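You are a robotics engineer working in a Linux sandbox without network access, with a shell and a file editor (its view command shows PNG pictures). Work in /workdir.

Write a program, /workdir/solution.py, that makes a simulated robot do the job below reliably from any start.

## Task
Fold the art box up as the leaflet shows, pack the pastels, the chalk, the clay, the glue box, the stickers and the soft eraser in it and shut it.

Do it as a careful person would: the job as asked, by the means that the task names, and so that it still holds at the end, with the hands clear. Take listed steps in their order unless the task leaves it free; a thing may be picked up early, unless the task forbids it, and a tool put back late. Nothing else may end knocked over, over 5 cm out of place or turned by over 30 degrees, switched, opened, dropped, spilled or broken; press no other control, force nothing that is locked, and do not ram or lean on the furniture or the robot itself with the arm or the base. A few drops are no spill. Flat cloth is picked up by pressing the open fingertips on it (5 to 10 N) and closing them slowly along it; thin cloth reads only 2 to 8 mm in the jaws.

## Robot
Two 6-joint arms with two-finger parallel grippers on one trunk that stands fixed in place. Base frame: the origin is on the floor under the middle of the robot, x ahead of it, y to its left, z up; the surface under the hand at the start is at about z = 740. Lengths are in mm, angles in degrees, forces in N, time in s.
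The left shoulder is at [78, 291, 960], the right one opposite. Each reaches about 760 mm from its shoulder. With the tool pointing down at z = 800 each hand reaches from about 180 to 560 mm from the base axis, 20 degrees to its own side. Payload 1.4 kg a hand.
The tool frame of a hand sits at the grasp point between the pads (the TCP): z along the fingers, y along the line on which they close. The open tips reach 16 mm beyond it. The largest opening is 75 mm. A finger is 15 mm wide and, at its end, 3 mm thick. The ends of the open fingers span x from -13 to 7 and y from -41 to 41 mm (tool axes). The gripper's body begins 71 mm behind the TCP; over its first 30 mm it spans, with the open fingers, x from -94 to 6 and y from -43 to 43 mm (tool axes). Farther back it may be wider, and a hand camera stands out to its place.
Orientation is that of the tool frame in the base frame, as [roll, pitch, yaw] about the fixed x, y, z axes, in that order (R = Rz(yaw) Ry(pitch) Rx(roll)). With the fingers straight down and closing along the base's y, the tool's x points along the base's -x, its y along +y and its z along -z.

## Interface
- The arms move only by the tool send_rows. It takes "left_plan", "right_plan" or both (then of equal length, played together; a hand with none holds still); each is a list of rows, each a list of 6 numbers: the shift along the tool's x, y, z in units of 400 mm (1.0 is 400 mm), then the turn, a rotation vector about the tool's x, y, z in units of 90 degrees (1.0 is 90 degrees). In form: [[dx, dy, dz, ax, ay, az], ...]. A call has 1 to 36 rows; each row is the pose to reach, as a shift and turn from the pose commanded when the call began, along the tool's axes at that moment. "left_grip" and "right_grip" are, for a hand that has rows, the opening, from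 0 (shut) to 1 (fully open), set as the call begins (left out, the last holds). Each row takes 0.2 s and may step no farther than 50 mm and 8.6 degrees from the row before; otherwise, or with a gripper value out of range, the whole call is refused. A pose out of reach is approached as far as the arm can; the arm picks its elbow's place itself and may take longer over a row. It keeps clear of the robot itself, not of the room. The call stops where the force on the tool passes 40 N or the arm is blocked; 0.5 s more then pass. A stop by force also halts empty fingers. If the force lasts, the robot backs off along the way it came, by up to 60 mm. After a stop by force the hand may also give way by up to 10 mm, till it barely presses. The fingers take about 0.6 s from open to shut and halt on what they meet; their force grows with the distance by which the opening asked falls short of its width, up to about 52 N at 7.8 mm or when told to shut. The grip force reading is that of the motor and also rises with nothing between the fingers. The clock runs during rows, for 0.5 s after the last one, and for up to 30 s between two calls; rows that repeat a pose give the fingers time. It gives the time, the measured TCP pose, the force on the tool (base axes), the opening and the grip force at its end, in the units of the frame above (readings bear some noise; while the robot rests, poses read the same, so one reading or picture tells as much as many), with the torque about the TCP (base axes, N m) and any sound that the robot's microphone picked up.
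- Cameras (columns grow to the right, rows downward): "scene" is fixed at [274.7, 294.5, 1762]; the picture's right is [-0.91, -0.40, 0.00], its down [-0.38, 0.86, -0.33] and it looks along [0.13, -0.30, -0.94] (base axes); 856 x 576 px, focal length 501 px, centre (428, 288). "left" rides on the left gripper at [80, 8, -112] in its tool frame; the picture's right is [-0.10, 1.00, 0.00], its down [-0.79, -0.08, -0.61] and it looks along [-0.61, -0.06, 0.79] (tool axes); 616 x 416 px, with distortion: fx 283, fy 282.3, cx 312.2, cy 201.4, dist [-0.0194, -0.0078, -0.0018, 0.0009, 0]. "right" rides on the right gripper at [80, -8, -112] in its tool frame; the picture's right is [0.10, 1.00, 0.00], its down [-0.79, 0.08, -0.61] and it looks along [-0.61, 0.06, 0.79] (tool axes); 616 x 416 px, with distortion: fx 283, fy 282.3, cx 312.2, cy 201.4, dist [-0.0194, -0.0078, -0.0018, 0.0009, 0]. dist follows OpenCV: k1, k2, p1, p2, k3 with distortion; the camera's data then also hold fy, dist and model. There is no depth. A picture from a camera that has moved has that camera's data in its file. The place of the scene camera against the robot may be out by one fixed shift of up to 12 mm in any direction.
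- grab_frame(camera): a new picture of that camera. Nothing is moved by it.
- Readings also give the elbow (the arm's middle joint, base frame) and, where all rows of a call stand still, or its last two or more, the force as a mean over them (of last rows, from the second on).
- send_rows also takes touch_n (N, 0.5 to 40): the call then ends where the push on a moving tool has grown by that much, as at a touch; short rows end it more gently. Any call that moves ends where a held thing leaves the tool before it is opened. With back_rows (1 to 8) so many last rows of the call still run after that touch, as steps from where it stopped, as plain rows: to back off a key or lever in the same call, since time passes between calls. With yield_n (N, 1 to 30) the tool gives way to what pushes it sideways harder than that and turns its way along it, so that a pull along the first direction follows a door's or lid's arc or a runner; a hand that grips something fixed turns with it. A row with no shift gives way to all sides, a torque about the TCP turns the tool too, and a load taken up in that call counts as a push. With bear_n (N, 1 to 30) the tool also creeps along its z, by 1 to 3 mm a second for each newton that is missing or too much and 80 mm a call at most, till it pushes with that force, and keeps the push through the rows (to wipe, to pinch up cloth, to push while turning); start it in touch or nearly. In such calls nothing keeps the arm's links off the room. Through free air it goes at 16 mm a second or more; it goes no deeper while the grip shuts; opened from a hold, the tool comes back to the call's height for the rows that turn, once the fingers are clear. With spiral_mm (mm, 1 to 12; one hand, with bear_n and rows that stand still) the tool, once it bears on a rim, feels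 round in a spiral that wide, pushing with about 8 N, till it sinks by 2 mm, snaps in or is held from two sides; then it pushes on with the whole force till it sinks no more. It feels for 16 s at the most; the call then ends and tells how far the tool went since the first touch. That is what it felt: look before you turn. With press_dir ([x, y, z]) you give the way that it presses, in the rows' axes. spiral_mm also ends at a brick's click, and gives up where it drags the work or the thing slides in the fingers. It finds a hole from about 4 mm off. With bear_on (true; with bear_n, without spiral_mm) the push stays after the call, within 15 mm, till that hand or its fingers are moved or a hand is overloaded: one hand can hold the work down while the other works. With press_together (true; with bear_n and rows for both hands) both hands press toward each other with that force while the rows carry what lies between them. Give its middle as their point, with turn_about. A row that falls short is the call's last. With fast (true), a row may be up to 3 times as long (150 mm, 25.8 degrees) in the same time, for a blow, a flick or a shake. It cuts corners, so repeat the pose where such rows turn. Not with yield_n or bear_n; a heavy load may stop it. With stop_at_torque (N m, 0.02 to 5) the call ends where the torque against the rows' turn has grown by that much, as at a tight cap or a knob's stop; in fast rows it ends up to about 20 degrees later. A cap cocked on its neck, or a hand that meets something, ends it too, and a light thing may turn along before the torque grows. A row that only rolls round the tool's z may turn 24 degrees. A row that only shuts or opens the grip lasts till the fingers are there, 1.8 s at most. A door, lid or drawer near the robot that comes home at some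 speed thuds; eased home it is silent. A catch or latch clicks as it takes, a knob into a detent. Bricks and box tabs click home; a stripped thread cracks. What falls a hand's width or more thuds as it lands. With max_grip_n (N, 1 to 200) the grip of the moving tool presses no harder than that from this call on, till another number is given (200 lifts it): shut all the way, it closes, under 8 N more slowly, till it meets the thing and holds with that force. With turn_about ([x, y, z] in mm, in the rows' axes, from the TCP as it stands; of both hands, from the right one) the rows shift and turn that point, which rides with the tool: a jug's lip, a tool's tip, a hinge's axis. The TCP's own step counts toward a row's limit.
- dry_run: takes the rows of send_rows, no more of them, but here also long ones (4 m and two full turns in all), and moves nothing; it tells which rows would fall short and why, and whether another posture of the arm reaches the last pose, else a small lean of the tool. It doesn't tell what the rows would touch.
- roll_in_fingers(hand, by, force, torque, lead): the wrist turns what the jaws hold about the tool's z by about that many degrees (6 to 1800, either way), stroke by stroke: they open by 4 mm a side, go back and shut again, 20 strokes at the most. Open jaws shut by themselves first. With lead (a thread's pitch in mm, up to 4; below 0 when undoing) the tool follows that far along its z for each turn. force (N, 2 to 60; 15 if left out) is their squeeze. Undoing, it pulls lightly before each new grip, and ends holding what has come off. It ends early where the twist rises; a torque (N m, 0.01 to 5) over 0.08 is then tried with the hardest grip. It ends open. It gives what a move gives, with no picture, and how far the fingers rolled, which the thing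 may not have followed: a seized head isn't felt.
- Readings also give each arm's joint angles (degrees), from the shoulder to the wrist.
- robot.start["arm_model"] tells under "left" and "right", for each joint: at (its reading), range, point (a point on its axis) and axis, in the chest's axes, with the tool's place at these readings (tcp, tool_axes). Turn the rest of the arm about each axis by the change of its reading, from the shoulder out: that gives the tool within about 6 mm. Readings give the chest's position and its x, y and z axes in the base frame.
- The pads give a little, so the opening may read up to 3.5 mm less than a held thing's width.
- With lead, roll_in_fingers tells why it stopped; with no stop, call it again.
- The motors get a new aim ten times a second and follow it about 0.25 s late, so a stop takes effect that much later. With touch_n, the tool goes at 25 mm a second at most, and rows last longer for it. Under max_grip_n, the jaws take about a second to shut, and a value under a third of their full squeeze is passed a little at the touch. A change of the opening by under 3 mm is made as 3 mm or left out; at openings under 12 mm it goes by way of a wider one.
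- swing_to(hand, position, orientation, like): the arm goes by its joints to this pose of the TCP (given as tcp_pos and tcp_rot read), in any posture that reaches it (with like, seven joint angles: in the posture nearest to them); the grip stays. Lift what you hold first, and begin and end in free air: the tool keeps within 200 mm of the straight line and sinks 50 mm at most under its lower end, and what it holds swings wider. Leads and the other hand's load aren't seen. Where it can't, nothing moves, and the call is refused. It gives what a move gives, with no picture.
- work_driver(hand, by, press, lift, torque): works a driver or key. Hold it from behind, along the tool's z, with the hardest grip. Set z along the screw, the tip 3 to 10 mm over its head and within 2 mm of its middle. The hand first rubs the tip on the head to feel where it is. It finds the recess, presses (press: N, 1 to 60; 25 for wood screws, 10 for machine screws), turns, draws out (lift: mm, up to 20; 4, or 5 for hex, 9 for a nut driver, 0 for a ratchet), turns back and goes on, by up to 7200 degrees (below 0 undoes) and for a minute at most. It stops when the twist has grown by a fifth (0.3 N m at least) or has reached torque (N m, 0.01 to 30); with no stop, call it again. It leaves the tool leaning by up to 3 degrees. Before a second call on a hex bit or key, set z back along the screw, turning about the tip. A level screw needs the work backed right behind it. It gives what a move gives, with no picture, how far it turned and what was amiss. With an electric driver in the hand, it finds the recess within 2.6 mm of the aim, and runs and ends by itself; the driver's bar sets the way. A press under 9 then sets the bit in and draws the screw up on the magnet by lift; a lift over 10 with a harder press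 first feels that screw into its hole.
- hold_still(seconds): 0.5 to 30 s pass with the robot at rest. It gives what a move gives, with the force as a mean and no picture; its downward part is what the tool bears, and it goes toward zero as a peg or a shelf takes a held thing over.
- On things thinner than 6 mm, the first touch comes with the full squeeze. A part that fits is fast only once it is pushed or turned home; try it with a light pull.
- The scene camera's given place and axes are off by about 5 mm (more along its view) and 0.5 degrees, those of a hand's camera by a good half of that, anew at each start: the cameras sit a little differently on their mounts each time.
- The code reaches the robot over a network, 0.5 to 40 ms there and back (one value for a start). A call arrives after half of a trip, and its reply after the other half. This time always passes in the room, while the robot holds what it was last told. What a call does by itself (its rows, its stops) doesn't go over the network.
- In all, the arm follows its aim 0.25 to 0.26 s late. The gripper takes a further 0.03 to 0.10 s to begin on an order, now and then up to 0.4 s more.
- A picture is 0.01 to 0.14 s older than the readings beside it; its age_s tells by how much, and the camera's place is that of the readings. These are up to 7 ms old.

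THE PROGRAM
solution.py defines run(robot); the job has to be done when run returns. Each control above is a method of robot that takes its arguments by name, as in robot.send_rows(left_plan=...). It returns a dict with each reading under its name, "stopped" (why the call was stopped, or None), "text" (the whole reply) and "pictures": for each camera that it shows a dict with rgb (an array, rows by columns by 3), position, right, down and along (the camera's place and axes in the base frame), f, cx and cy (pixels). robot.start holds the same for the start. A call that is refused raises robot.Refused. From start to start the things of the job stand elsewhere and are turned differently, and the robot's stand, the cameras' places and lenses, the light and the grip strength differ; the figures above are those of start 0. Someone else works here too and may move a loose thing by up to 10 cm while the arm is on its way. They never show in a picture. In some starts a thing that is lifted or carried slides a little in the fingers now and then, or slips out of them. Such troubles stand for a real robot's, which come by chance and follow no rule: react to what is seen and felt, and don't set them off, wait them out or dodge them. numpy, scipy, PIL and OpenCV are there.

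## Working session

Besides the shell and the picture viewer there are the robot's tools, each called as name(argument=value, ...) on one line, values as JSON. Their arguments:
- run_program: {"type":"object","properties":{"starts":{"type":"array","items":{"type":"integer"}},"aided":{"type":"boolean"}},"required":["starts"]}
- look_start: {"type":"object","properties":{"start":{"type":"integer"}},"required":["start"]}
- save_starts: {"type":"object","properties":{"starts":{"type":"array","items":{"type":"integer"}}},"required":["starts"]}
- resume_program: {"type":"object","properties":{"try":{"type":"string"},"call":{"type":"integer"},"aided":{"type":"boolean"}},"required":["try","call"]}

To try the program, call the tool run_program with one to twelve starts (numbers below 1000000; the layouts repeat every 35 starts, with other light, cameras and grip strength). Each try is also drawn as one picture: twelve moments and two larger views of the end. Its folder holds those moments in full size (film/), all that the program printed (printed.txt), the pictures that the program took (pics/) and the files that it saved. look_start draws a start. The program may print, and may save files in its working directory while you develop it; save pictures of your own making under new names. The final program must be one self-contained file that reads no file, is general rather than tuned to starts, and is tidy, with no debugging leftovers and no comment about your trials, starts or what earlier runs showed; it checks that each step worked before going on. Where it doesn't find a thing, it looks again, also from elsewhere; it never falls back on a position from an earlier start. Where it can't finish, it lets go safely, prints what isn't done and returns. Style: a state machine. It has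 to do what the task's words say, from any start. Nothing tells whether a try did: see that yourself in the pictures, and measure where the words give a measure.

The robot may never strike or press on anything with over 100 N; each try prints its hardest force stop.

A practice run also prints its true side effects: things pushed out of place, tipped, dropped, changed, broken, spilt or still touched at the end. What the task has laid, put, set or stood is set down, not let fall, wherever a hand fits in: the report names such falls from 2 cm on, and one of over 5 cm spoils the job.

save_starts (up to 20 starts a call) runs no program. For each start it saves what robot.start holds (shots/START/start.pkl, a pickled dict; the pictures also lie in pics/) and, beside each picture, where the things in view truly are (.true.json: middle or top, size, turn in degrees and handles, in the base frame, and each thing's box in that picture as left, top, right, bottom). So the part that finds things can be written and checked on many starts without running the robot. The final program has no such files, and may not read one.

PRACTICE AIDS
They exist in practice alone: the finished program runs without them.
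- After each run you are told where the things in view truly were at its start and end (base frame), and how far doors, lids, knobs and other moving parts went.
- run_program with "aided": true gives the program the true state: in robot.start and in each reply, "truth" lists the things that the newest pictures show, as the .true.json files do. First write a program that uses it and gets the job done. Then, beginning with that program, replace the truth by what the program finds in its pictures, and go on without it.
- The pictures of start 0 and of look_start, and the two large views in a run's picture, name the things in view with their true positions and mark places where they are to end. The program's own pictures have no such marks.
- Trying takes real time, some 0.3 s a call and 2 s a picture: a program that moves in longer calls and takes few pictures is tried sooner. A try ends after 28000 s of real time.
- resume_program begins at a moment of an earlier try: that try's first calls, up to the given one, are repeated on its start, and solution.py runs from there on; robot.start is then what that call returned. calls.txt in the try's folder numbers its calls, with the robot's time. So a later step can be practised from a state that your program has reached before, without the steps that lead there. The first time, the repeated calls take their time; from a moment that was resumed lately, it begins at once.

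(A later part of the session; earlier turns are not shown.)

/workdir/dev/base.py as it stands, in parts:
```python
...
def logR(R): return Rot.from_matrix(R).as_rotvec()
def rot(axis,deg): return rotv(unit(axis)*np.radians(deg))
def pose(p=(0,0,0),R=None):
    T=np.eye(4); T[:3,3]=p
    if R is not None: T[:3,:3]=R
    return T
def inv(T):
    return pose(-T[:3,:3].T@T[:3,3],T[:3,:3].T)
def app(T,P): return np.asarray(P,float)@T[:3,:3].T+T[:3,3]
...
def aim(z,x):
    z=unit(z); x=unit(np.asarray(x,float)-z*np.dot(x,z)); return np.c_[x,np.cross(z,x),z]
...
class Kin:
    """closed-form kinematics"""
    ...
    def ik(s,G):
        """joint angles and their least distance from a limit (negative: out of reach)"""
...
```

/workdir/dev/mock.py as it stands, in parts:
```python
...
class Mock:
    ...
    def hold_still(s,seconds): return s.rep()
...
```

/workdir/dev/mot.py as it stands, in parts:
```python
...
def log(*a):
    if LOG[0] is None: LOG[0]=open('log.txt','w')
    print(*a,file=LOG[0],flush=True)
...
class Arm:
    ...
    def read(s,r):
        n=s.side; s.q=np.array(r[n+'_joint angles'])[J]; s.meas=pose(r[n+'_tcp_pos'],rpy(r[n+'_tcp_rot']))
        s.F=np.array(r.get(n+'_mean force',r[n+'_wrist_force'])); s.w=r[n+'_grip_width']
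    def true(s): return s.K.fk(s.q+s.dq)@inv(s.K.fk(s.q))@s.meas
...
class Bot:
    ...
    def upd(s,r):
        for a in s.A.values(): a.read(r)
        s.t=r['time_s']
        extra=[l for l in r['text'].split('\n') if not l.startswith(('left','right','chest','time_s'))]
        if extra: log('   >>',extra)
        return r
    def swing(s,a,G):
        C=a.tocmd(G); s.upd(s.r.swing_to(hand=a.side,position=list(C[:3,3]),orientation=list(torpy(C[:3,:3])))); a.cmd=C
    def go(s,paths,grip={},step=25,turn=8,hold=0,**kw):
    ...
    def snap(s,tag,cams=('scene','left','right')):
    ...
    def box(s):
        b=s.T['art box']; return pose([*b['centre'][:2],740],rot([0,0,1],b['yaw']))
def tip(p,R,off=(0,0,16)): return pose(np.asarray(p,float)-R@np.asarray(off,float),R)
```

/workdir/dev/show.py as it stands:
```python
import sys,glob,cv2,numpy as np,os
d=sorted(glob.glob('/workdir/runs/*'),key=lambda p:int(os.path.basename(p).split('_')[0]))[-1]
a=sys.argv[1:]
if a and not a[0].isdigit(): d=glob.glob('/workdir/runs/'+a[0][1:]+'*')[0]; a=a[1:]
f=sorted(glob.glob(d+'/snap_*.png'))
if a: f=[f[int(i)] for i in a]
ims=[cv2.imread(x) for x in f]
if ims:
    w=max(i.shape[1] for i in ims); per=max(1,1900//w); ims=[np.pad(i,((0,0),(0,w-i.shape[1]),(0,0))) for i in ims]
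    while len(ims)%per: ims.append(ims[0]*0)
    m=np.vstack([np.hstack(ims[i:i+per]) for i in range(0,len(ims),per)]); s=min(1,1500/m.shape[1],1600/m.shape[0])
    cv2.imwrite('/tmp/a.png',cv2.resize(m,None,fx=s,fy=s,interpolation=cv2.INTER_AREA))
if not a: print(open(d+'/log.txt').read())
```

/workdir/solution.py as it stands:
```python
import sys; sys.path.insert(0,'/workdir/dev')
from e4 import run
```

View /tmp/a.png

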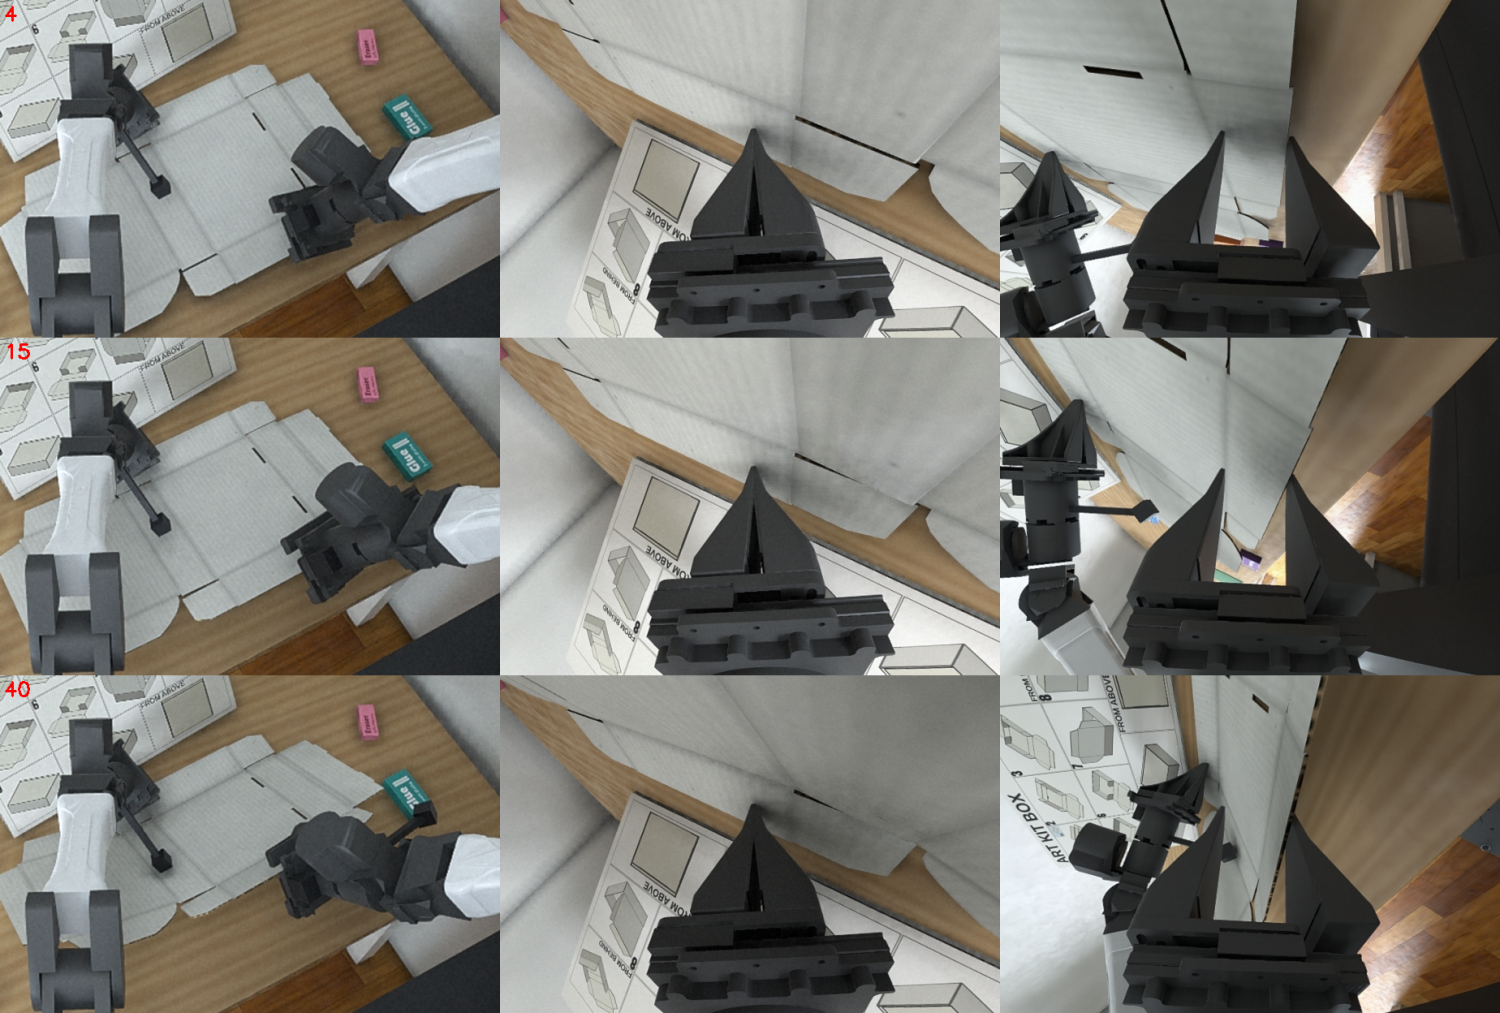

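```bash
cd /workdir/dev; cat > e4.py <<'E'
from mot import *
def run(robot):
    b=Bot(robot); L,R=b.L,b.R; B=pose([461,-111,740],rot([0,0,1],-0.4))
    b.swing(R,pose([300,-300,900],aim([0,0,-1],[-1,0,0])))
    RL=aim([0.4,-0.7,-1],[0,1,0]); TP=(0,0,14); H=np.array([138,60,0.])
    b.swing(L,B@tip(H+[0,0,60],RL))
    b.go({L:B@tip(H+[0,0,10],RL)},{L:0},hold=2)
    b.go({L:[B@tip(H+[0,0,2],RL),(B@tip(H+[0,0,2],RL),[0,0,-16],TP)]},step=5,hold=2); log(L.F,app(inv(B)@L.true(),TP))
    w=40; OF=(-7.3,w/2,14); R0=aim([0,0,-1],[0,-1,0]); y=-20
    def G(th,lean,roll,psi,adv=0,z=0):
        r=255.8-adv; c,s=np.cos(np.radians(th)),np.sin(np.radians(th))
        return B@tip([101.5-r*c,y,r*s+z],rot([0,0,1],-psi)@rot([0,1,0],-lean)@rot([1,0,0],roll)@R0,OF)
    def F(th,P,up): c,s=np.cos(np.radians(th)),np.sin(np.radians(th)); return [P*c+up*s,0,-P*s+up*c]
    def rep(t): log(t,app(inv(B)@R.true(),OF),R.F,R.w)
    b.swing(R,G(0,8,-4,8,-10,70)); b.go({R:G(0,8,-4,8,-8,10)},{R:w},hold=1)
    b.go({R:[G(0,8,-4,8,-8),(G(0,8,-4,8,-8),[0,0,-3],OF)]},hold=1,step=5); rep('down')
    b.go({R:[(G(0,8,-4,8),[0,0,-3],OF),(G(0,8,-4,8),[4.5,0,-3],OF)]},hold=1,step=5); rep('in')
    b.go({R:[(G(th,lean,roll,psi,adv),F(th,P,up),OF) for th,lean,roll,psi,P,up,adv in ((4,8,-4,8,4.5,.5,0),(4,8,25,8,4.5,.5,0),(7,18,25,-3,4.5,.7,0),(15,22,25,-3,4,1,3),(22,35,15,0,2,1.5,10),(22,42,0,0,0,1.5,30))]},step=8,turn=5); rep('hooked')
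    b.snap('hooked')
    T=R.true(); b.go({R:T@pose([0,w/2-2,0])},{R:0},hold=4,step=5); rep('grip'); b.snap('grip')
    b.go({L:B@tip(H+[0,0,20],RL)}); b.go({L:B@tip(H+[-50,150,200],RL)}); b.snap('free')
    c=app(inv(R.true()),b.T['art box left side']['centre']); log('side centre in tool',c)
    hinge=(0,0,c[2]+26.4)
    def N(ang,z=1.5): return B@tip([-101.5+10,y,z],rot([0,1,0],ang-90)@R0,hinge)
    b.go({R:[N(70,60),N(80,30)]}); b.snap('80'); 
    for ang in (80,95,110,125):
        b.go({R:N(ang)},{R:0},hold=2,step=8,turn=5); rep(ang); b.snap('held %d'%ang,('scene','right'))
        b.go({R:N(ang-15)},{R:0},hold=2,step=8,turn=5); 
        b.go({R:N(ang-15)},{R:60},hold=10); b.snap('free %d'%ang,('scene','right'))
        b.go({R:N(ang-15)},{R:0},hold=3)
    b.go({R:N(95)},{R:60},hold=10); b.snap('end',('scene','right')); robot.hold_still(20); b.snap('end',('scene','right'))
E
python3 mock.py e4
```

```text
         ~~~~~~~~~~~~~~~~~~~~~~~~~~~~~~~~~~~~~~~~^^^^^^^^^^^^^^^^^^^^^^^^^^^^^^^^^^^^^^^^^^^^^^^^^^^
  File "/workdir/dev/e4.py", line 27, in run
    b.go({R:N(ang)},{R:0},hold=2,step=8,turn=5); rep(ang); b.snap('held %d'%ang,('scene','right'))
    ~~~~^^^^^^^^^^^^^^^^^^^^^^^^^^^^^^^^^^^^^^^

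61.0, -111.0, 741.0], 0.0, 0) {}
   >> ['']
   >> ['']
110 [-85.3 -12.7  77.1] [-0.5 -0.1 -0.3] 75.0
SNAP 8 held 110 ([461.0, -111.0, 741.0], 0.0, 0) {}
   >> ['']
   >> ['']
SNAP 9 free 110 ([461.0, -111.0, 741.0], 0.0, 0) {}
   >> ['']
UNREACHABLE right -26.2 [ 25.1  84.3  13.8 114.2  75.7 -68.7]
```

run_program(starts=[25], aided=true)

```text
start 25: the program crashed; ended at 59 s after 49 calls; force stops 0; side effects: art box left side is still touched; picture: runs/015_start25/film.png
truly, at the start (base frame, mm): art box middle [461.0, -111.0, 741.0], turned 0.0 degrees; pastels middle [312.0, 308.0, 748.0], turned 93.0 degrees; art box inside top [461.0, -110.0, 743.0], turned 0.0 degrees; chalk middle [594.0, 296.0, 750.0], turned -97.0 degrees; clay middle [423.0, 337.0, 749.0], turned -167.0 degrees; glue box middle [413.0, -396.0, 750.0], turned 1.0 degrees; stickers middle [310.0, -307.0, 750.0], turned -9.0 degrees; soft eraser middle [554.0, -418.0, 748.0], turned -25.0 degrees; art box left front ear middle [332.0, -223.0, 741.0], turned to -0.0 degrees (shut 90.0, open 0.0); art box left side middle [333.0, -110.0, 741.0], turned to 0.0 degrees (shut 90.0, open 0.0); art box front wall middle [460.0, -225.0, 741.0], turned to -0.0 degrees (shut 90.0, open 0.0); art box wall top middle [460.0, -255.0, 741.0], turned to -0.0 degrees (shut 90.0, open 0.0); art box inner wall middle [460.0, -284.0, 741.0], turned to -0.0 degrees (shut 90.0, open 0.0); art box left back ear middle [334.0, 2.0, 741.0], turned to 0.0 degrees (shut 90.0, open 0.0); art box back wall middle [462.0, 2.0, 741.0], turned to -0.0 degrees (shut 90.0, open 0.0); art box right front ear middle [588.0, -225.0, 741.0], turned to -0.0 degrees (shut 90.0, open 0.0)
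truly, at the end (base frame, mm): art box middle [487.0, -101.0, 741.0], turned 0.0 degrees; art box inside top [487.0, -100.0, 743.0], turned 0.0 degrees; chalk middle [594.0, 296.0, 750.0], turned -97.0 degrees; clay middle [423.0, 337.0, 749.0], turned -167.0 degrees; glue box middle [413.0, -396.0, 750.0], turned 1.0 degrees; stickers middle [310.0, -307.0, 750.0], turned -9.0 degrees; soft eraser middle [554.0, -418.0, 748.0], turned -25.0 degrees; art box left side middle [386.0, -102.0, 768.0], turned to 90.6 degrees (shut 90.0, open 0.0); art box left front ear middle [387.0, -215.0, 768.0], turned to -0.0 degrees (shut 90.0, open 0.0); art box left back ear middle [385.0, 11.0, 768.0], turned to 0.0 degrees (shut 90.0, open 0.0); art box front wall middle [488.0, -215.0, 742.0], turned to 1.0 degrees (shut 90.0, open 0.0); art box wall top middle [488.0, -244.0, 742.0], turned to 0.1 degrees (shut 90.0, open 0.0); art box back wall middle [486.0, 12.0, 741.0], turned to -0.0 degrees (shut 90.0, open 0.0); art box inner wall middle [488.0, -274.0, 743.0], turned to 0.1 degrees (shut 90.0, open 0.0); art box lid middle [486.0, 120.0, 741.0], turned to 0.0 degrees (shut 90.0, open 0.0); art box right lid wing middle [603.0, 124.0, 742.0], turned to 1.0 degrees (shut 90.0, open 0.0)
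truly, parts that move: art box left front ear turns from 90 (shut) to 0 (open) degrees: -0 at the start, -0 to -0 on the way, -0 at the end; art box left side turns from 90 (shut) to 0 (open) degrees: 0 at the start, 0 to 103.3 on the way, 90.6 at the end; art box front wall turns from 90 (shut) to 0 (open) degrees: -0 at the start, -0 to 1 on the way, 1 at the end; art box wall top turns from 90 (shut) to 0 (open) degrees: -0 at the start, -0 to 0.1 on the way, 0.1 at the end; art box inner wall turns from 90 (shut) to 0 (open) degrees: -0 at the start, -0 to 0.1 on the way, 0.1 at the end; art box left back ear turns from 90 (shut) to 0 (open) degrees: 0 at the start, 0 to 0 on the way, 0 at the end; art box back wall turns from 90 (shut) to 0 (open) degrees: -0 at the start, -1.4 to 5.9 on the way, -0 at the end; art box right front ear turns from 90 (shut) to 0 (open) degrees: -0 at the start, -0 to -0 on the way, 0 at the end
Traceback (most recent call last):
  File "/workdir/dev/e4.py", line 27, in run
    b.go({R:N(ang)},{R:0},hold=2,step=8,turn=5); rep(ang); b.snap('held %d'%ang,('scene','right'))
    ~~~~^^^^^^^^^^^^^^^^^^^^^^^^^^^^^^^^^^^^^^^
  File "/workdir/dev/mot.py", line 37, in go
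    paths={a:[a.tocmd(G) for G in (p if isinstance(p,list) else [p])] for a,p in paths.items()}
              ~~~~~~~^^^
  File "/workdir/dev/mot.py", line 19, in tocmd
    if e<0: log('UNREACHABLE',s.side,round(e,1),q); raise Exception('unreachable')
                                                    ^^^^^^^^^^^^^^^^^^^^^^^^^^^^^^
Exception: unreachable
```

```bash
cd /workdir/dev; python3 show.py; python3 show.py 0 1 2 3
```

```text
[-0.3  0.3 16.7] [132.2  62.5  -0.1]
down [-163.8  -19.     0.1] [-1.3 -0.5  3.1] 40.0
in [-151.5  -18.8    0.3] [-4.5 -0.6  1. ] 40.3
hooked [-114.4  -25.4   81.1] [-2.5 -2.1 -1.2] 40.2
SNAP 0 hooked ([472.0, -116.0, 780.0], 2.0, 22) {'ls': 4.7, 'rs': 21.1, 'bw': 5.9, 'rlw': 2.9}
grip [-115.1  -22.2   78.5] [ 5.1  0.6 -1.8] 2.1
SNAP 1 grip ([471.0, -116.0, 780.0], 1.0, 22) {'ls': 24.1, 'rs': 21.3, 'bw': 5.5, 'rlw': 3.3}
SNAP 2 free ([470.0, -115.0, 782.0], 1.0, 19) {'ls': 26.9, 'lid': 1.0, 'bw': 1.3, 'rlw': 2.5}
side centre in tool [-22.1  -1.7   9.3]
SNAP 3 80 ([472.0, -110.0, 758.0], 0.0, 9) {'ls': 69.0, 'fw': 0.8, 'rlw': 2.0}
80 [-111.6  -14.6   23.3] [-0.2  0.   0.9] 2.1
SNAP 4 held 80 ([474.0, -110.0, 744.0], 0.0, 1) {'ls': 77.5, 'fw': 0.8, 'bw': -0.8, 'rlw': 1.4}
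SNAP 5 free 80 ([481.0, -110.0, 742.0], 1.0, 0) {'ls': 38.1, 'fw': 0.6, 'rlw': 1.4}
95 [-94.3 -10.9  35.6] [-1.   0.6  4.6] 2.1
SNAP 6 held 95 ([489.0, -107.0, 742.0], 1.0, 0) {'ls': 89.6, 'fw': 0.9, 'bw': -0.8, 'rlw': 1.3}
SNAP 7 free 95 ([493.0, -107.0, 742.0], 1.0, 0) {'ls': 44.6, 'fw': 0.7, 'rlw': 1.3}
110 [-82.4  -9.7  43.2] [1.1 0.4 6.5] 1.9
SNAP 8 held 110 ([491.0, -104.0, 741.0], 1.0, 0) {'ls': 103.3, 'fw': 0.7, 'rlw': 1.0}
SNAP 9 free 110 ([492.0, -104.0, 742.0], 1.0, 0) {'ls': 52.0, 'fw': 0.6, 'rlw': 1.0}
UNREACHABLE right -4.5 [ 26.6  72.8  46.6  92.5  74.9 -67.4]
```

View /tmp/a.png

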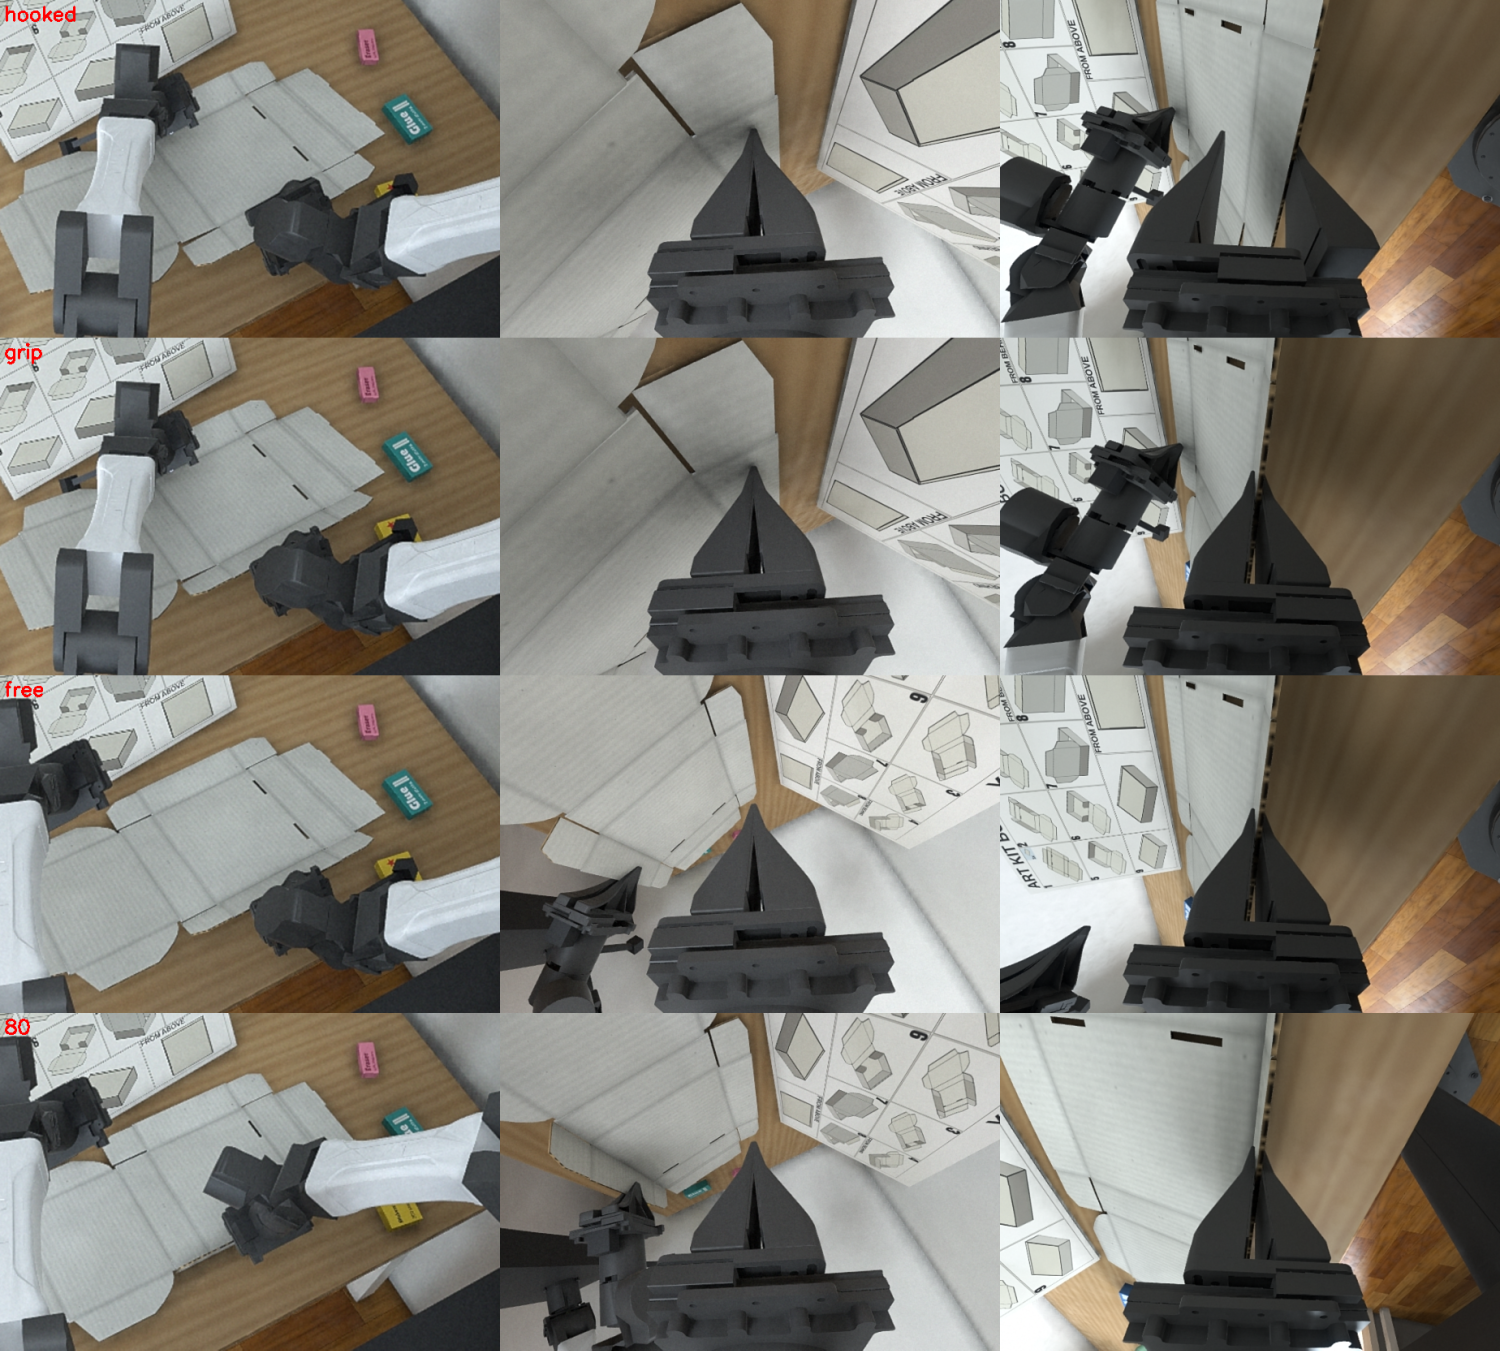

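```bash
cd /workdir/dev; cat ../runs/015_start25/calls.txt | cut -c1-110 | sed -n 14,49p; sed -i "s/if not l.startswith((/if l and not l.startswith((/" mot.py; sed -i "s/s.w=r\[n+'_grip_width'\]/s.w=r[n+'_grip_width']; s.M=np.array(r[n+'_wrist_torque'])/" mot.py; python3 -c "
import json;print(json.load(open('../shots/25/pics/000_scene.true.json')))" | cut -c1-2500
```

```text
14 26.9 s grab_frame
15 26.9 s grab_frame
16 27.0 s grab_frame
17 29.0 s send_rows
18 31.5 s send_rows
19 31.5 s grab_frame
20 31.6 s grab_frame
21 31.6 s grab_frame
22 33.2 s send_rows
23 33.2 s grab_frame
24 33.3 s grab_frame
25 33.3 s grab_frame
26 35.1 s send_rows
27 35.1 s grab_frame
28 35.2 s grab_frame
29 36.9 s send_rows
30 40.1 s send_rows
31 40.1 s grab_frame
32 40.1 s grab_frame
33 41.9 s send_rows
34 44.2 s send_rows
35 44.3 s grab_frame
36 44.3 s grab_frame
37 45.9 s send_rows
38 49.0 s send_rows
39 49.1 s grab_frame
40 49.1 s grab_frame
41 50.7 s send_rows
42 52.8 s send_rows
43 52.9 s grab_frame
44 52.9 s grab_frame
45 54.5 s send_rows
46 57.6 s send_rows
47 57.6 s grab_frame
48 57.7 s grab_frame
49 59.5 s send_rows
{'time_s': 0.0, 'things': [{'name': 'art box', 'centre': [461.0, -111.0, 741.0], 'size': [203.0, 173.0, 3.0], 'yaw': 0.0, 'tilt': 0, 'foot_top_z': [740.0, 743.0], 'box': [410, 222, 563, 367]}, {'name': 'pastels', 'centre': [312.0, 308.0, 748.0], 'size': [92.0, 54.0, 17.0], 'yaw': 93.0, 'tilt': 0, 'foot_top_z': [740.0, 757.0], 'box': [243, 464, 319, 533]}, {'name': 'art box inside', 'top': [461.0, -110.0, 743.0], 'size': [176.0, 136.0], 'yaw': 0.0}, {'name': 'chalk', 'centre': [594.0, 296.0, 750.0], 'size': [85.0, 36.0, 21.0], 'yaw': -97.0, 'tilt': 0, 'foot_top_z': [740.0, 761.0], 'box': [189, 309, 250, 351]}, {'name': 'clay', 'centre': [423.0, 337.0, 749.0], 'size': [75.0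, 30.0, 18.0], 'yaw': -167.0, 'tilt': 0, 'foot_top_z': [740.0, 758.0], 'box': [210, 412, 258, 465]}, {'name': 'glue box', 'centre': [413.0, -396.0, 750.0], 'size': [72.0, 40.0, 20.0], 'yaw': 1.0, 'tilt': 0, 'foot_top_z': [740.0, 760.0], 'box': [633, 216, 670, 264]}, {'name': 'stickers', 'centre': [310.0, -307.0, 750.0], 'size': [50.0, 50.0, 20.0], 'yaw': -9.0, 'tilt': 0, 'foot_top_z': [740.0, 760.0], 'box': [616, 294, 661, 333]}, {'name': 'soft eraser', 'centre': [554.0, -418.0, 748.0], 'size': [60.0, 26.0, 16.0], 'yaw': -25.0, 'tilt': 0, 'foot_top_z': [740.0, 756.0]}, {'name': 'art box left front ear', 'centre': [332.0, -223.0, 741.0], 'handles': [[343.0, -246.0, 741.0]], 'moves': 'turns', 'axis': [-1.0, 0.01, 0.0], 'pivot': [332.0, -194.0, 741.0], 'now': -0.0, 'shut_open': [90.0, 0.0], 'box': [562, 306, 606, 347]}, {'name': 'art box left side', 'centre': [333.0, -110.0, 741.0], 'moves': 'turns', 'axis': [0.01, 1.0, 0.0], 'pivot': [360.0, -111.0, 741.0], 'now': 0.0, 'shut_open': [90.0, 0.0], 'box': [470, 320, 579, 396]}, {'name': 'art box front wall', 'centre': [460.0, -225.0, 741.0], 'moves': 'turns', 'axis': [-1.0, 0.01, 0.0], 'pivot': [460.0, -198.0, 741.0], 'now': -0.0, 'shut_open': [90.0, 0.0], 'box': [500, 214, 591, 320]}, {'name': 'art box wall top', 'centre': [460.0, -255.0, 741.0], 'moves': 'turns', 'axis': [-1.0, 0.01, 0.0], 'pivot': [460.0, -251.0, 741.0], 'now': -0.0, 'shut_open': [90.0, 0.0], 'box': [559, 252, 593, 304]}, {'name': 'art box inner wall', 'centre': [460.0, -284.0, 741.0], 'handles': [[460.0, -302.0, 741.0]], 'moves': 'turns', 'axis': [-1.0, 0.01, 0.0], 'pivot': [460.0, -258.0, 741.0], 'now': -0.0, 'shut_open': [90.0, 0.0], 'box': [548, 230, 618, 302]}, {'name': 'art box left back ear', 'centre': [334.0, 2.0, 741.0], 'handles': [[345.0, 25.0, 741.0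]], 'moves': 't
```

```bash
cd /workdir/dev; python3 -c "
import json
for t in json.load(open('../shots/2/pics/000_scene.true.json'))['things']+json.load(open('../shots/30/pics/000_scene.true.json'))['things']:
    if 'art box' in t['name']: print({k:v for k,v in t.items() if k in('name','centre','handles','pivot','yaw')})" | tail -17
cat > e5.py <<'E'
from mot import *
def run(robot):
    b=Bot(robot); L,R=b.L,b.R; B=pose([492,-104,740],rot([0,0,1],1))
    R0=aim([0,0,-1],[0,-1,0]); TP=(0,0,14)
    b.go({R:pose([0,0,60])@R.true()}); b.swing(R,B@tip([-175,-45,120],R0))
    RL=aim([0.3,-0.7,-1],[0,1,0]); H=np.array([-10,50,0.])
    b.swing(L,B@tip(H+[0,0,60],RL))
    b.go({L:B@tip(H+[0,0,10],RL)},{L:0},hold=2)
    b.go({L:[B@tip(H+[0,0,2],RL),(B@tip(H+[0,0,2],RL),[0,0,-25],TP)]},step=5,hold=2); log(L.F,app(inv(B)@L.true(),TP))
    b.snap('start',('scene','left'))
    Rr=rot([0,1,0],-15)@rot([1,0,0],25)@R0
    def G(a,r=40):
        c,s=np.cos(np.radians(a)),np.sin(np.radians(a)); return B@tip([-101.5-r*c-4*s,-45,1.4+r*s-4*c],Rr,TP)
    b.go({R:B@tip([-160,-45,60],Rr,TP)},{R:0}); b.go({R:B@tip([-150,-45,25],Rr,TP)}); b.go({R:G(55)},step=8)
    for a in (75,90,110,130,150,165,180):
        c,s=np.cos(np.radians(a)),np.sin(np.radians(a)); f=0.4*np.radians(a)/2/0.04
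        b.go({R:(G(a),[f*s,0,f*c],TP),L:(B@tip(H+[0,0,2],RL),[-f*s*.7,0,-25],TP)},step=8,hold=2); log(a,f,app(inv(B)@R.true(),TP),R.F,L.F); b.snap(str(a),('scene','left'))
    b.go({R:[G(150),G(120),G(90),G(70)],L:(B@tip(H+[0,0,2],RL),[0,0,-15],TP)},step=8); b.go({R:B@tip([-160,-45,100],Rr,TP)}); b.snap('free',('scene','left'))
E
python3 mock.py e5
```

```text
{'name': 'art box left side', 'centre': [272.0, -102.0, 741.0], 'pivot': [298.0, -99.0, 741.0]}
{'name': 'art box left front ear', 'centre': [284.0, -214.0, 741.0], 'handles': [[297.0, -235.0, 741.0]], 'pivot': [280.0, -185.0, 741.0]}
{'name': 'art box front wall', 'centre': [411.0, -200.0, 741.0], 'pivot': [409.0, -174.0, 741.0]}
{'name': 'art box wall top', 'centre': [415.0, -230.0, 741.0], 'pivot': [414.0, -227.0, 741.0]}
{'name': 'art box left back ear', 'centre': [259.0, 10.0, 741.0], 'handles': [[267.0, 34.0, 741.0]], 'pivot': [262.0, -19.0, 741.0]}
{'name': 'art box inner wall', 'centre': [418.0, -259.0, 741.0], 'handles': [[420.0, -277.0, 741.0]], 'pivot': [415.0, -233.0, 741.0]}
{'name': 'art box back wall', 'centre': [387.0, 25.0, 741.0], 'pivot': [389.0, -2.0, 741.0]}
{'name': 'art box lid flap', 'centre': [363.0, 235.0, 741.0], 'handles': [[362.0, 250.0, 741.0]], 'pivot': [366.0, 213.0, 741.0]}
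{'name': 'art box', 'centre': [480.0, 93.0, 741.0], 'yaw': 180.0}
{'name': 'art box inside', 'yaw': 180.0}
{'name': 'art box lid flap', 'centre': [479.0, -232.0, 741.0], 'handles': [[479.0, -247.0, 741.0]], 'pivot': [479.0, -210.0, 741.0]}
{'name': 'art box right front ear', 'centre': [352.0, 206.0, 741.0], 'handles': [[357.0, 228.0, 741.0]], 'pivot': [351.0, 176.0, 741.0]}
{'name': 'art box right lid wing', 'centre': [361.0, -132.0, 741.0], 'handles': [[345.0, -144.0, 741.0]], 'pivot': [382.0, -128.0, 741.0]}
{'name': 'art box inner wall', 'centre': [480.0, 265.0, 741.0], 'handles': [[481.0, 283.0, 741.0]], 'pivot': [480.0, 239.0, 741.0]}
{'name': 'art box wall top', 'centre': [480.0, 236.0, 741.0], 'pivot': [480.0, 232.0, 741.0]}
{'name': 'art box front wall', 'centre': [480.0, 206.0, 741.0], 'pivot': [480.0, 179.0, 741.0]}
{'name': 'art box lid', 'centre': [479.0, -128.0, 741.0], 'pivot': [479.0, -47.0, 741.0]}
mock ok
```

resume_program(try="015_start25", call=46, aided=true)

```text
start 25: the program ran to its end; ended at 96 s after 36 calls; force stops 0; side effects: art box is still touched; picture: runs/016_start25/film.png
truly, at the start (base frame, mm): art box middle [461.0, -111.0, 741.0], turned 0.0 degrees; pastels middle [312.0, 308.0, 748.0], turned 93.0 degrees; art box inside top [461.0, -110.0, 743.0], turned 0.0 degrees; chalk middle [594.0, 296.0, 750.0], turned -97.0 degrees; clay middle [423.0, 337.0, 749.0], turned -167.0 degrees; glue box middle [413.0, -396.0, 750.0], turned 1.0 degrees; stickers middle [310.0, -307.0, 750.0], turned -9.0 degrees; soft eraser middle [554.0, -418.0, 748.0], turned -25.0 degrees; art box left front ear middle [332.0, -223.0, 741.0], turned to -0.0 degrees (shut 90.0, open 0.0); art box left side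 middle [333.0, -110.0, 741.0], turned to 0.0 degrees (shut 90.0, open 0.0); art box front wall middle [460.0, -225.0, 741.0], turned to -0.0 degrees (shut 90.0, open 0.0); art box wall top middle [460.0, -255.0, 741.0], turned to -0.0 degrees (shut 90.0, open 0.0); art box inner wall middle [460.0, -284.0, 741.0], turned to -0.0 degrees (shut 90.0, open 0.0); art box left back ear middle [334.0, 2.0, 741.0], turned to 0.0 degrees (shut 90.0, open 0.0); art box back wall middle [462.0, 2.0, 741.0], turned to -0.0 degrees (shut 90.0, open 0.0); art box right front ear middle [588.0, -225.0, 741.0], turned to -0.0 degrees (shut 90.0, open 0.0)
truly, at the end (base frame, mm): art box middle [490.0, -101.0, 741.0], turned 1.0 degrees; pastels middle [312.0, 308.0, 748.0], turned 93.0 degrees; art box inside top [490.0, -100.0, 743.0], turned 1.0 degrees; chalk middle [594.0, 296.0, 750.0], turned -97.0 degrees; clay middle [423.0, 337.0, 749.0], turned -167.0 degrees; glue box middle [413.0, -396.0, 750.0], turned 1.0 degrees; stickers middle [310.0, -307.0, 750.0], turned -9.0 degrees; soft eraser middle [554.0, -418.0, 748.0], turned -25.0 degrees; art box back wall middle [487.0, 12.0, 741.0], turned to 0.0 degrees (shut 90.0, open 0.0); art box left back ear middle [370.0, 9.0, 763.0], turned to 0.0 degrees (shut 90.0, open 0.0); art box left side middle [372.0, -104.0, 763.0], turned to 52.9 degrees (shut 90.0, open 0.0); art box left front ear middle [374.0, -216.0, 763.0], turned to -0.0 degrees (shut 90.0, open 0.0); art box right back ear middle [615.0, 14.0, 745.0], turned to 0.3 degrees (shut 90.0, open 0.0); art box right side middle [618.0, -99.0, 745.0], turned to 8.1 degrees (shut 90.0, open 0.0); art box lid middle [485.0, 120.0, 742.0], turned to -0.0 degrees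 (shut 90.0, open 0.0); art box front wall middle [492.0, -215.0, 742.0], turned to 0.4 degrees (shut 90.0, open 0.0)
truly, parts that move: art box left front ear turns from 90 (shut) to 0 (open) degrees: -0 at the start, -0 to -0 on the way, -0 at the end; art box left side turns from 90 (shut) to 0 (open) degrees: 0 at the start, 0 to 103.3 on the way, 52.9 at the end; art box front wall turns from 90 (shut) to 0 (open) degrees: -0 at the start, -0 to 1 on the way, 0.4 at the end; art box wall top turns from 90 (shut) to 0 (open) degrees: -0 at the start, -0 to -0 on the way, -0 at the end; art box inner wall turns from 90 (shut) to 0 (open) degrees: -0 at the start, -0 to -0 on the way, -0 at the end; art box left back ear turns from 90 (shut) to 0 (open) degrees: 0 at the start, 0 to 0 on the way, 0 at the end; art box back wall turns from 90 (shut) to 0 (open) degrees: -0 at the start, -1.4 to 5.9 on the way, 0 at the end; art box right front ear turns from 90 (shut) to 0 (open) degrees: -0 at the start, -0 to -0 on the way, 0 at the end
```

```bash
cd /workdir/dev; python3 show.py
```

```text
[-0.9 -0.2 25.2] [-22.1  58.4  -6.1]
SNAP 0 start ([490.0, -101.0, 741.0], 1.0, 0) {'ls': 51.9, 'rs': 8.1}
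75 6.544984694978736 [-65.7 -36.1  69.6] [-0.7  0.4 -0.3] [ 2.6 -0.4 24.8]
SNAP 1 75 ([490.0, -101.0, 741.0], 1.0, 0) {'ls': 52.9, 'rs': 8.1}
90 7.853981633974483 [-42.4 -39.1  80.9] [-0.2  0.3  0.1] [ 4.7 -0.7 24. ]
SNAP 2 90 ([490.0, -101.0, 741.0], 1.0, 0) {'ls': 52.9, 'rs': 8.1}
110 9.599310885968814 [-30.4 -44.6  73.2] [-1.7 -0.1  0.2] [ 5.  -0.5 24.1]
SNAP 3 110 ([490.0, -101.0, 741.0], 1.0, 0) {'ls': 52.9}
130 11.344640137963143 [-34.3 -50.5  49. ] [-1.3 -0.4  0.5] [ 3.4  0.2 24.8]
SNAP 4 130 ([490.0, -101.0, 741.0], 1.0, 0) {'ls': 52.9}
150 13.089969389957473 [-57.3 -59.4  15.8] [-0.2 -0.1  0.4] [ 3.3 -0.8 24.4]
SNAP 5 150 ([490.0, -101.0, 741.0], 1.0, 0) {'ls': 52.9}
165 14.39896632895322 [-69.6 -60.6   3.9] [-2.1 -1.3  7.4] [ 1.7 -0.6 24.5]
SNAP 6 165 ([490.0, -101.0, 741.0], 1.0, 0) {'ls': 52.9}
180 15.707963267948966 [-71.8 -60.8   2.3] [-2.7 -1.8 19.3] [-1.1  0.4 25.1]
SNAP 7 180 ([490.0, -101.0, 741.0], 1.0, 0) {'ls': 52.9}
SNAP 8 free ([490.0, -101.0, 741.0], 1.0, 0) {'ls': 52.9, 'rs': 8.1}
```

```bash
cd /workdir/dev; cat > e5.py <<'E'
from mot import *
def run(robot):
    b=Bot(robot); L,R=b.L,b.R; B=pose([492,-104,740],rot([0,0,1],1))
    R0=aim([0,0,-1],[0,-1,0]); TP=(0,0,14)
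    b.go({R:pose([0,0,60])@R.true()})
    def N(ang,B,z=1.4,back=0): return B@tip([-101.5,0,z],rot([0,1,0],ang-90)@R0,(0,0,36+back))
    b.swing(R,N(65,B,back=50)); b.snap('pre',('scene','right')); B=b.box()
    b.go({R:N(60,B)},{R:40},hold=1); b.go({R:N(60,B)},{R:0},hold=3); b.go({R:N(90,B,30)})
    B=pose([400,-110,740],rot([0,0,1],-22))
    b.go({R:[N(90,B,30),N(90,B,0)]}); b.snap('moved',('scene','right'))
    def rel(a,tag):
        b.go({R:N(a,B)},hold=1); b.go({R:N(a,B)},{R:40},hold=4); b.snap(tag,('scene','right')); b.go({R:N(a,B)},{R:0},hold=3)
    def bend(a,t=0):
        b.go({R:N(a,B,-2)},hold=3,turn=6)
        if t: b.upd(robot.hold_still(t))
        log(a,R.F,R.M*100,np.degrees(logR(R.true()[:3,:3]@N(a,B)[:3,:3].T))); b.snap('held %d'%a,('scene','right'))
    bend(110,30); rel(62,'after 30 s')
    for i in range(2): bend(110); rel(62,'repeat')
    bend(130); rel(65,'free'); bend(145); rel(75,'free'); bend(155); rel(80,'free')
E
python3 mock.py e5; python3 - <<'E'
from mot import *
K=Kin(None,'right'); R0=aim([0,0,-1],[0,-1,0])
for x,y,yaw in ((400,-110,-22),(380,-110,-35),(380,-50,-30),(360,-60,-40)):
  B=pose([x,y,740],rot([0,0,1],yaw))
  print(x,y,yaw,[(a,int(K.ik(B@tip([-101.5,0,0],rot([0,1,0],a-90)@R0,(0,0,36)))[1])) for a in (60,90,110,130,145,155)])
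E
```

```text
         ~~~~~~~~~~~~~~~~~~~~~~~~~~~~~~~~~~~~~~~~^^^^^^^^^^^^^^^^^^^^^^^^^^^^^^^^^^^^^^^^^^^^^^^^^^^
  File "/workdir/dev/e5.py", line 19, in run
    bend(130); rel(65,'free'); bend(145); rel(75,'free'); bend(155); rel(80,'free')
                               ~~~~^^^^^

10 ([461.0, -111.0, 741.0], 0.0, 0) {}
SNAP 7 repeat ([461.0, -111.0, 741.0], 0.0, 0) {}
130 [-0.5 -0.1 -0.3] [ 1.  0. -4.] [-0. -0. -0.]
SNAP 8 held 130 ([461.0, -111.0, 741.0], 0.0, 0) {}
SNAP 9 free ([461.0, -111.0, 741.0], 0.0, 0) {}
UNREACHABLE right -10.2 [ 26.4  81.2  44.   98.2  52.2 -57.1]

400 -110 -22 [(60, 58), (90, 49), (110, 34), (130, 13), (145, -10), (155, -33)]
380 -110 -35 [(60, 48), (90, 48), (110, 40), (130, 26), (145, 8), (155, -8)]
380 -50 -30 [(60, 42), (90, 42), (110, 35), (130, 20), (145, 0), (155, -25)]
360 -60 -40 [(60, 32), (90, 43), (110, 42), (130, 34), (145, 20), (155, 6)]
```

```bash
cd /workdir/dev; sed -i 's/def N(ang,B,z=1.4,back=0): return .*/def N(ang,B,z=1.4,back=0): return B@tip([-101.5,0,z],rot([0,1,0],ang-90)@rot([1,0,0],0),(0,0,0))@pose([0,-10,24+back],rot([1,0,0],30)@R0)@pose([0,0,-14])/' e5.py; python3 mock.py e5
```

```text
mock ok
```

resume_program(try="015_start25", call=46, aided=true)

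```text
start 25: the program crashed; ended at 68 s after 11 calls; force stops 0; side effects: art box left side is still touched; picture: runs/017_start25/film.png
truly, at the start (base frame, mm): art box middle [461.0, -111.0, 741.0], turned 0.0 degrees; pastels middle [312.0, 308.0, 748.0], turned 93.0 degrees; art box inside top [461.0, -110.0, 743.0], turned 0.0 degrees; chalk middle [594.0, 296.0, 750.0], turned -97.0 degrees; clay middle [423.0, 337.0, 749.0], turned -167.0 degrees; glue box middle [413.0, -396.0, 750.0], turned 1.0 degrees; stickers middle [310.0, -307.0, 750.0], turned -9.0 degrees; soft eraser middle [554.0, -418.0, 748.0], turned -25.0 degrees; art box left front ear middle [332.0, -223.0, 741.0], turned to -0.0 degrees (shut 90.0, open 0.0); art box left side middle [333.0, -110.0, 741.0], turned to 0.0 degrees (shut 90.0, open 0.0); art box front wall middle [460.0, -225.0, 741.0], turned to -0.0 degrees (shut 90.0, open 0.0); art box wall top middle [460.0, -255.0, 741.0], turned to -0.0 degrees (shut 90.0, open 0.0); art box inner wall middle [460.0, -284.0, 741.0], turned to -0.0 degrees (shut 90.0, open 0.0); art box left back ear middle [334.0, 2.0, 741.0], turned to 0.0 degrees (shut 90.0, open 0.0); art box back wall middle [462.0, 2.0, 741.0], turned to -0.0 degrees (shut 90.0, open 0.0); art box right front ear middle [588.0, -225.0, 741.0], turned to -0.0 degrees (shut 90.0, open 0.0)
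truly, at the end (base frame, mm): art box middle [405.0, -110.0, 742.0], turned -22.0 degrees; pastels middle [312.0, 308.0, 748.0], turned 93.0 degrees; art box inside top [405.0, -108.0, 743.0], turned -22.0 degrees; chalk middle [594.0, 296.0, 750.0], turned -97.0 degrees; clay middle [423.0, 337.0, 749.0], turned -167.0 degrees; glue box middle [413.0, -396.0, 750.0], turned 1.0 degrees; stickers middle [306.0, -313.0, 750.0], turned -14.0 degrees; soft eraser middle [554.0, -418.0, 748.0], turned -25.0 degrees; art box left side middle [318.0, -75.0, 767.0], turned to 108.0 degrees (shut 90.0, open 0.0); art box left front ear middle [277.0, -180.0, 767.0], turned to -0.0 degrees (shut 90.0, open 0.0); art box left back ear middle [359.0, 29.0, 767.0], turned to 0.0 degrees (shut 90.0, open 0.0); art box front wall middle [363.0, -215.0, 742.0], turned to 0.5 degrees (shut 90.0, open 0.0); art box wall top middle [352.0, -243.0, 742.0], turned to 0.0 degrees (shut 90.0, open 0.0); art box back wall middle [446.0, -4.0, 742.0], turned to -0.1 degrees (shut 90.0, open 0.0); art box inner wall middle [341.0, -270.0, 742.0], turned to 0.0 degrees (shut 90.0, open 0.0); art box lid middle [486.0, 96.0, 741.0], turned to 0.0 degrees (shut 90.0, open 0.0)
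truly, parts that move: art box left front ear turns from 90 (shut) to 0 (open) degrees: -0 at the start, -0 to -0 on the way, -0 at the end; art box left side turns from 90 (shut) to 0 (open) degrees: 0 at the start, 0 to 108 on the way, 108 at the end; art box front wall turns from 90 (shut) to 0 (open) degrees: -0 at the start, -0 to 0.6 on the way, 0.5 at the end; art box wall top turns from 90 (shut) to 0 (open) degrees: -0 at the start, -0 to -0 on the way, 0 at the end; art box inner wall turns from 90 (shut) to 0 (open) degrees: -0 at the start, -0 to -0 on the way, 0 at the end; art box left back ear turns from 90 (shut) to 0 (open) degrees: 0 at the start, 0 to 0 on the way, 0 at the end; art box back wall turns from 90 (shut) to 0 (open) degrees: -0 at the start, -0.5 to 1.7 on the way, -0.1 at the end; art box right front ear turns from 90 (shut) to 0 (open) degrees: -0 at the start, -0 to -0 on the way, -0 at the end
Traceback (most recent call last):
  File "/workdir/dev/e5.py", line 17, in run
    bend(110,30); rel(62,'after 30 s')
    ~~~~^^^^^^^^
  File "/workdir/dev/e5.py", line 15, in bend
    if t: b.upd(robot.hold_still(t))
                ~~~~~~~~~~~~~~~~^^^
TypeError: Robot.__getattr__.<locals>.call() takes 0 positional arguments but 1 was given
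```

```bash
cd /workdir/dev; python3 show.py; python3 show.py 1 8 10 12
```

```text
SNAP 0 pre ([492.0, -104.0, 742.0], 1.0, 0) {'ls': 52.0, 'fw': 0.6, 'rlw': 1.0}
SNAP 1 moved ([404.0, -108.0, 742.0], -21.0, 0) {'ls': 88.5, 'fw': 0.6, 'rlw': 1.0}
Traceback (most recent call last):
  File "/workdir/dev/show.py", line 6, in <module>
    if a: f=[f[int(i)] for i in a]
             ~^^^^^^^^
IndexError: list index out of range
```

View /tmp/a.png

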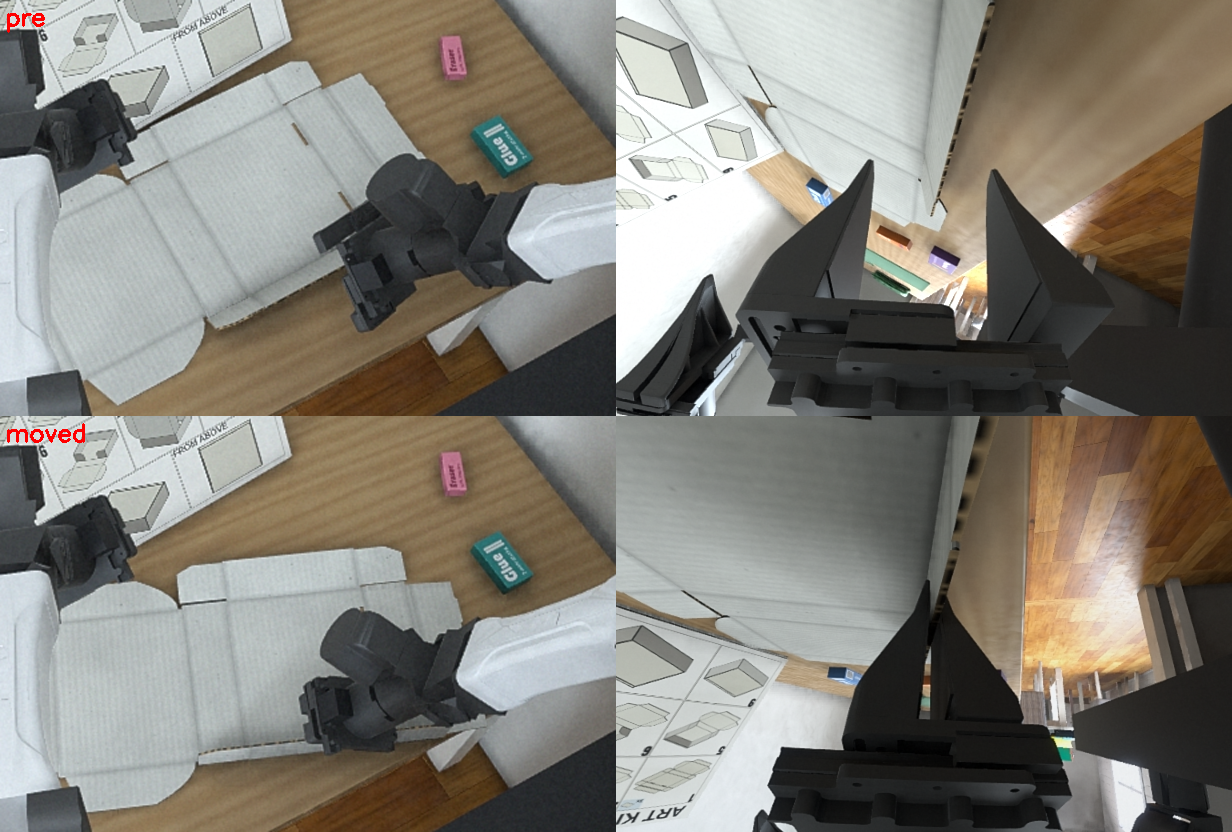

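```bash
cd /workdir/dev; sed -i 's/hold_still(t)/hold_still(seconds=t)/' e5.py; python3 mock.py e5
```

```text
mock ok
```

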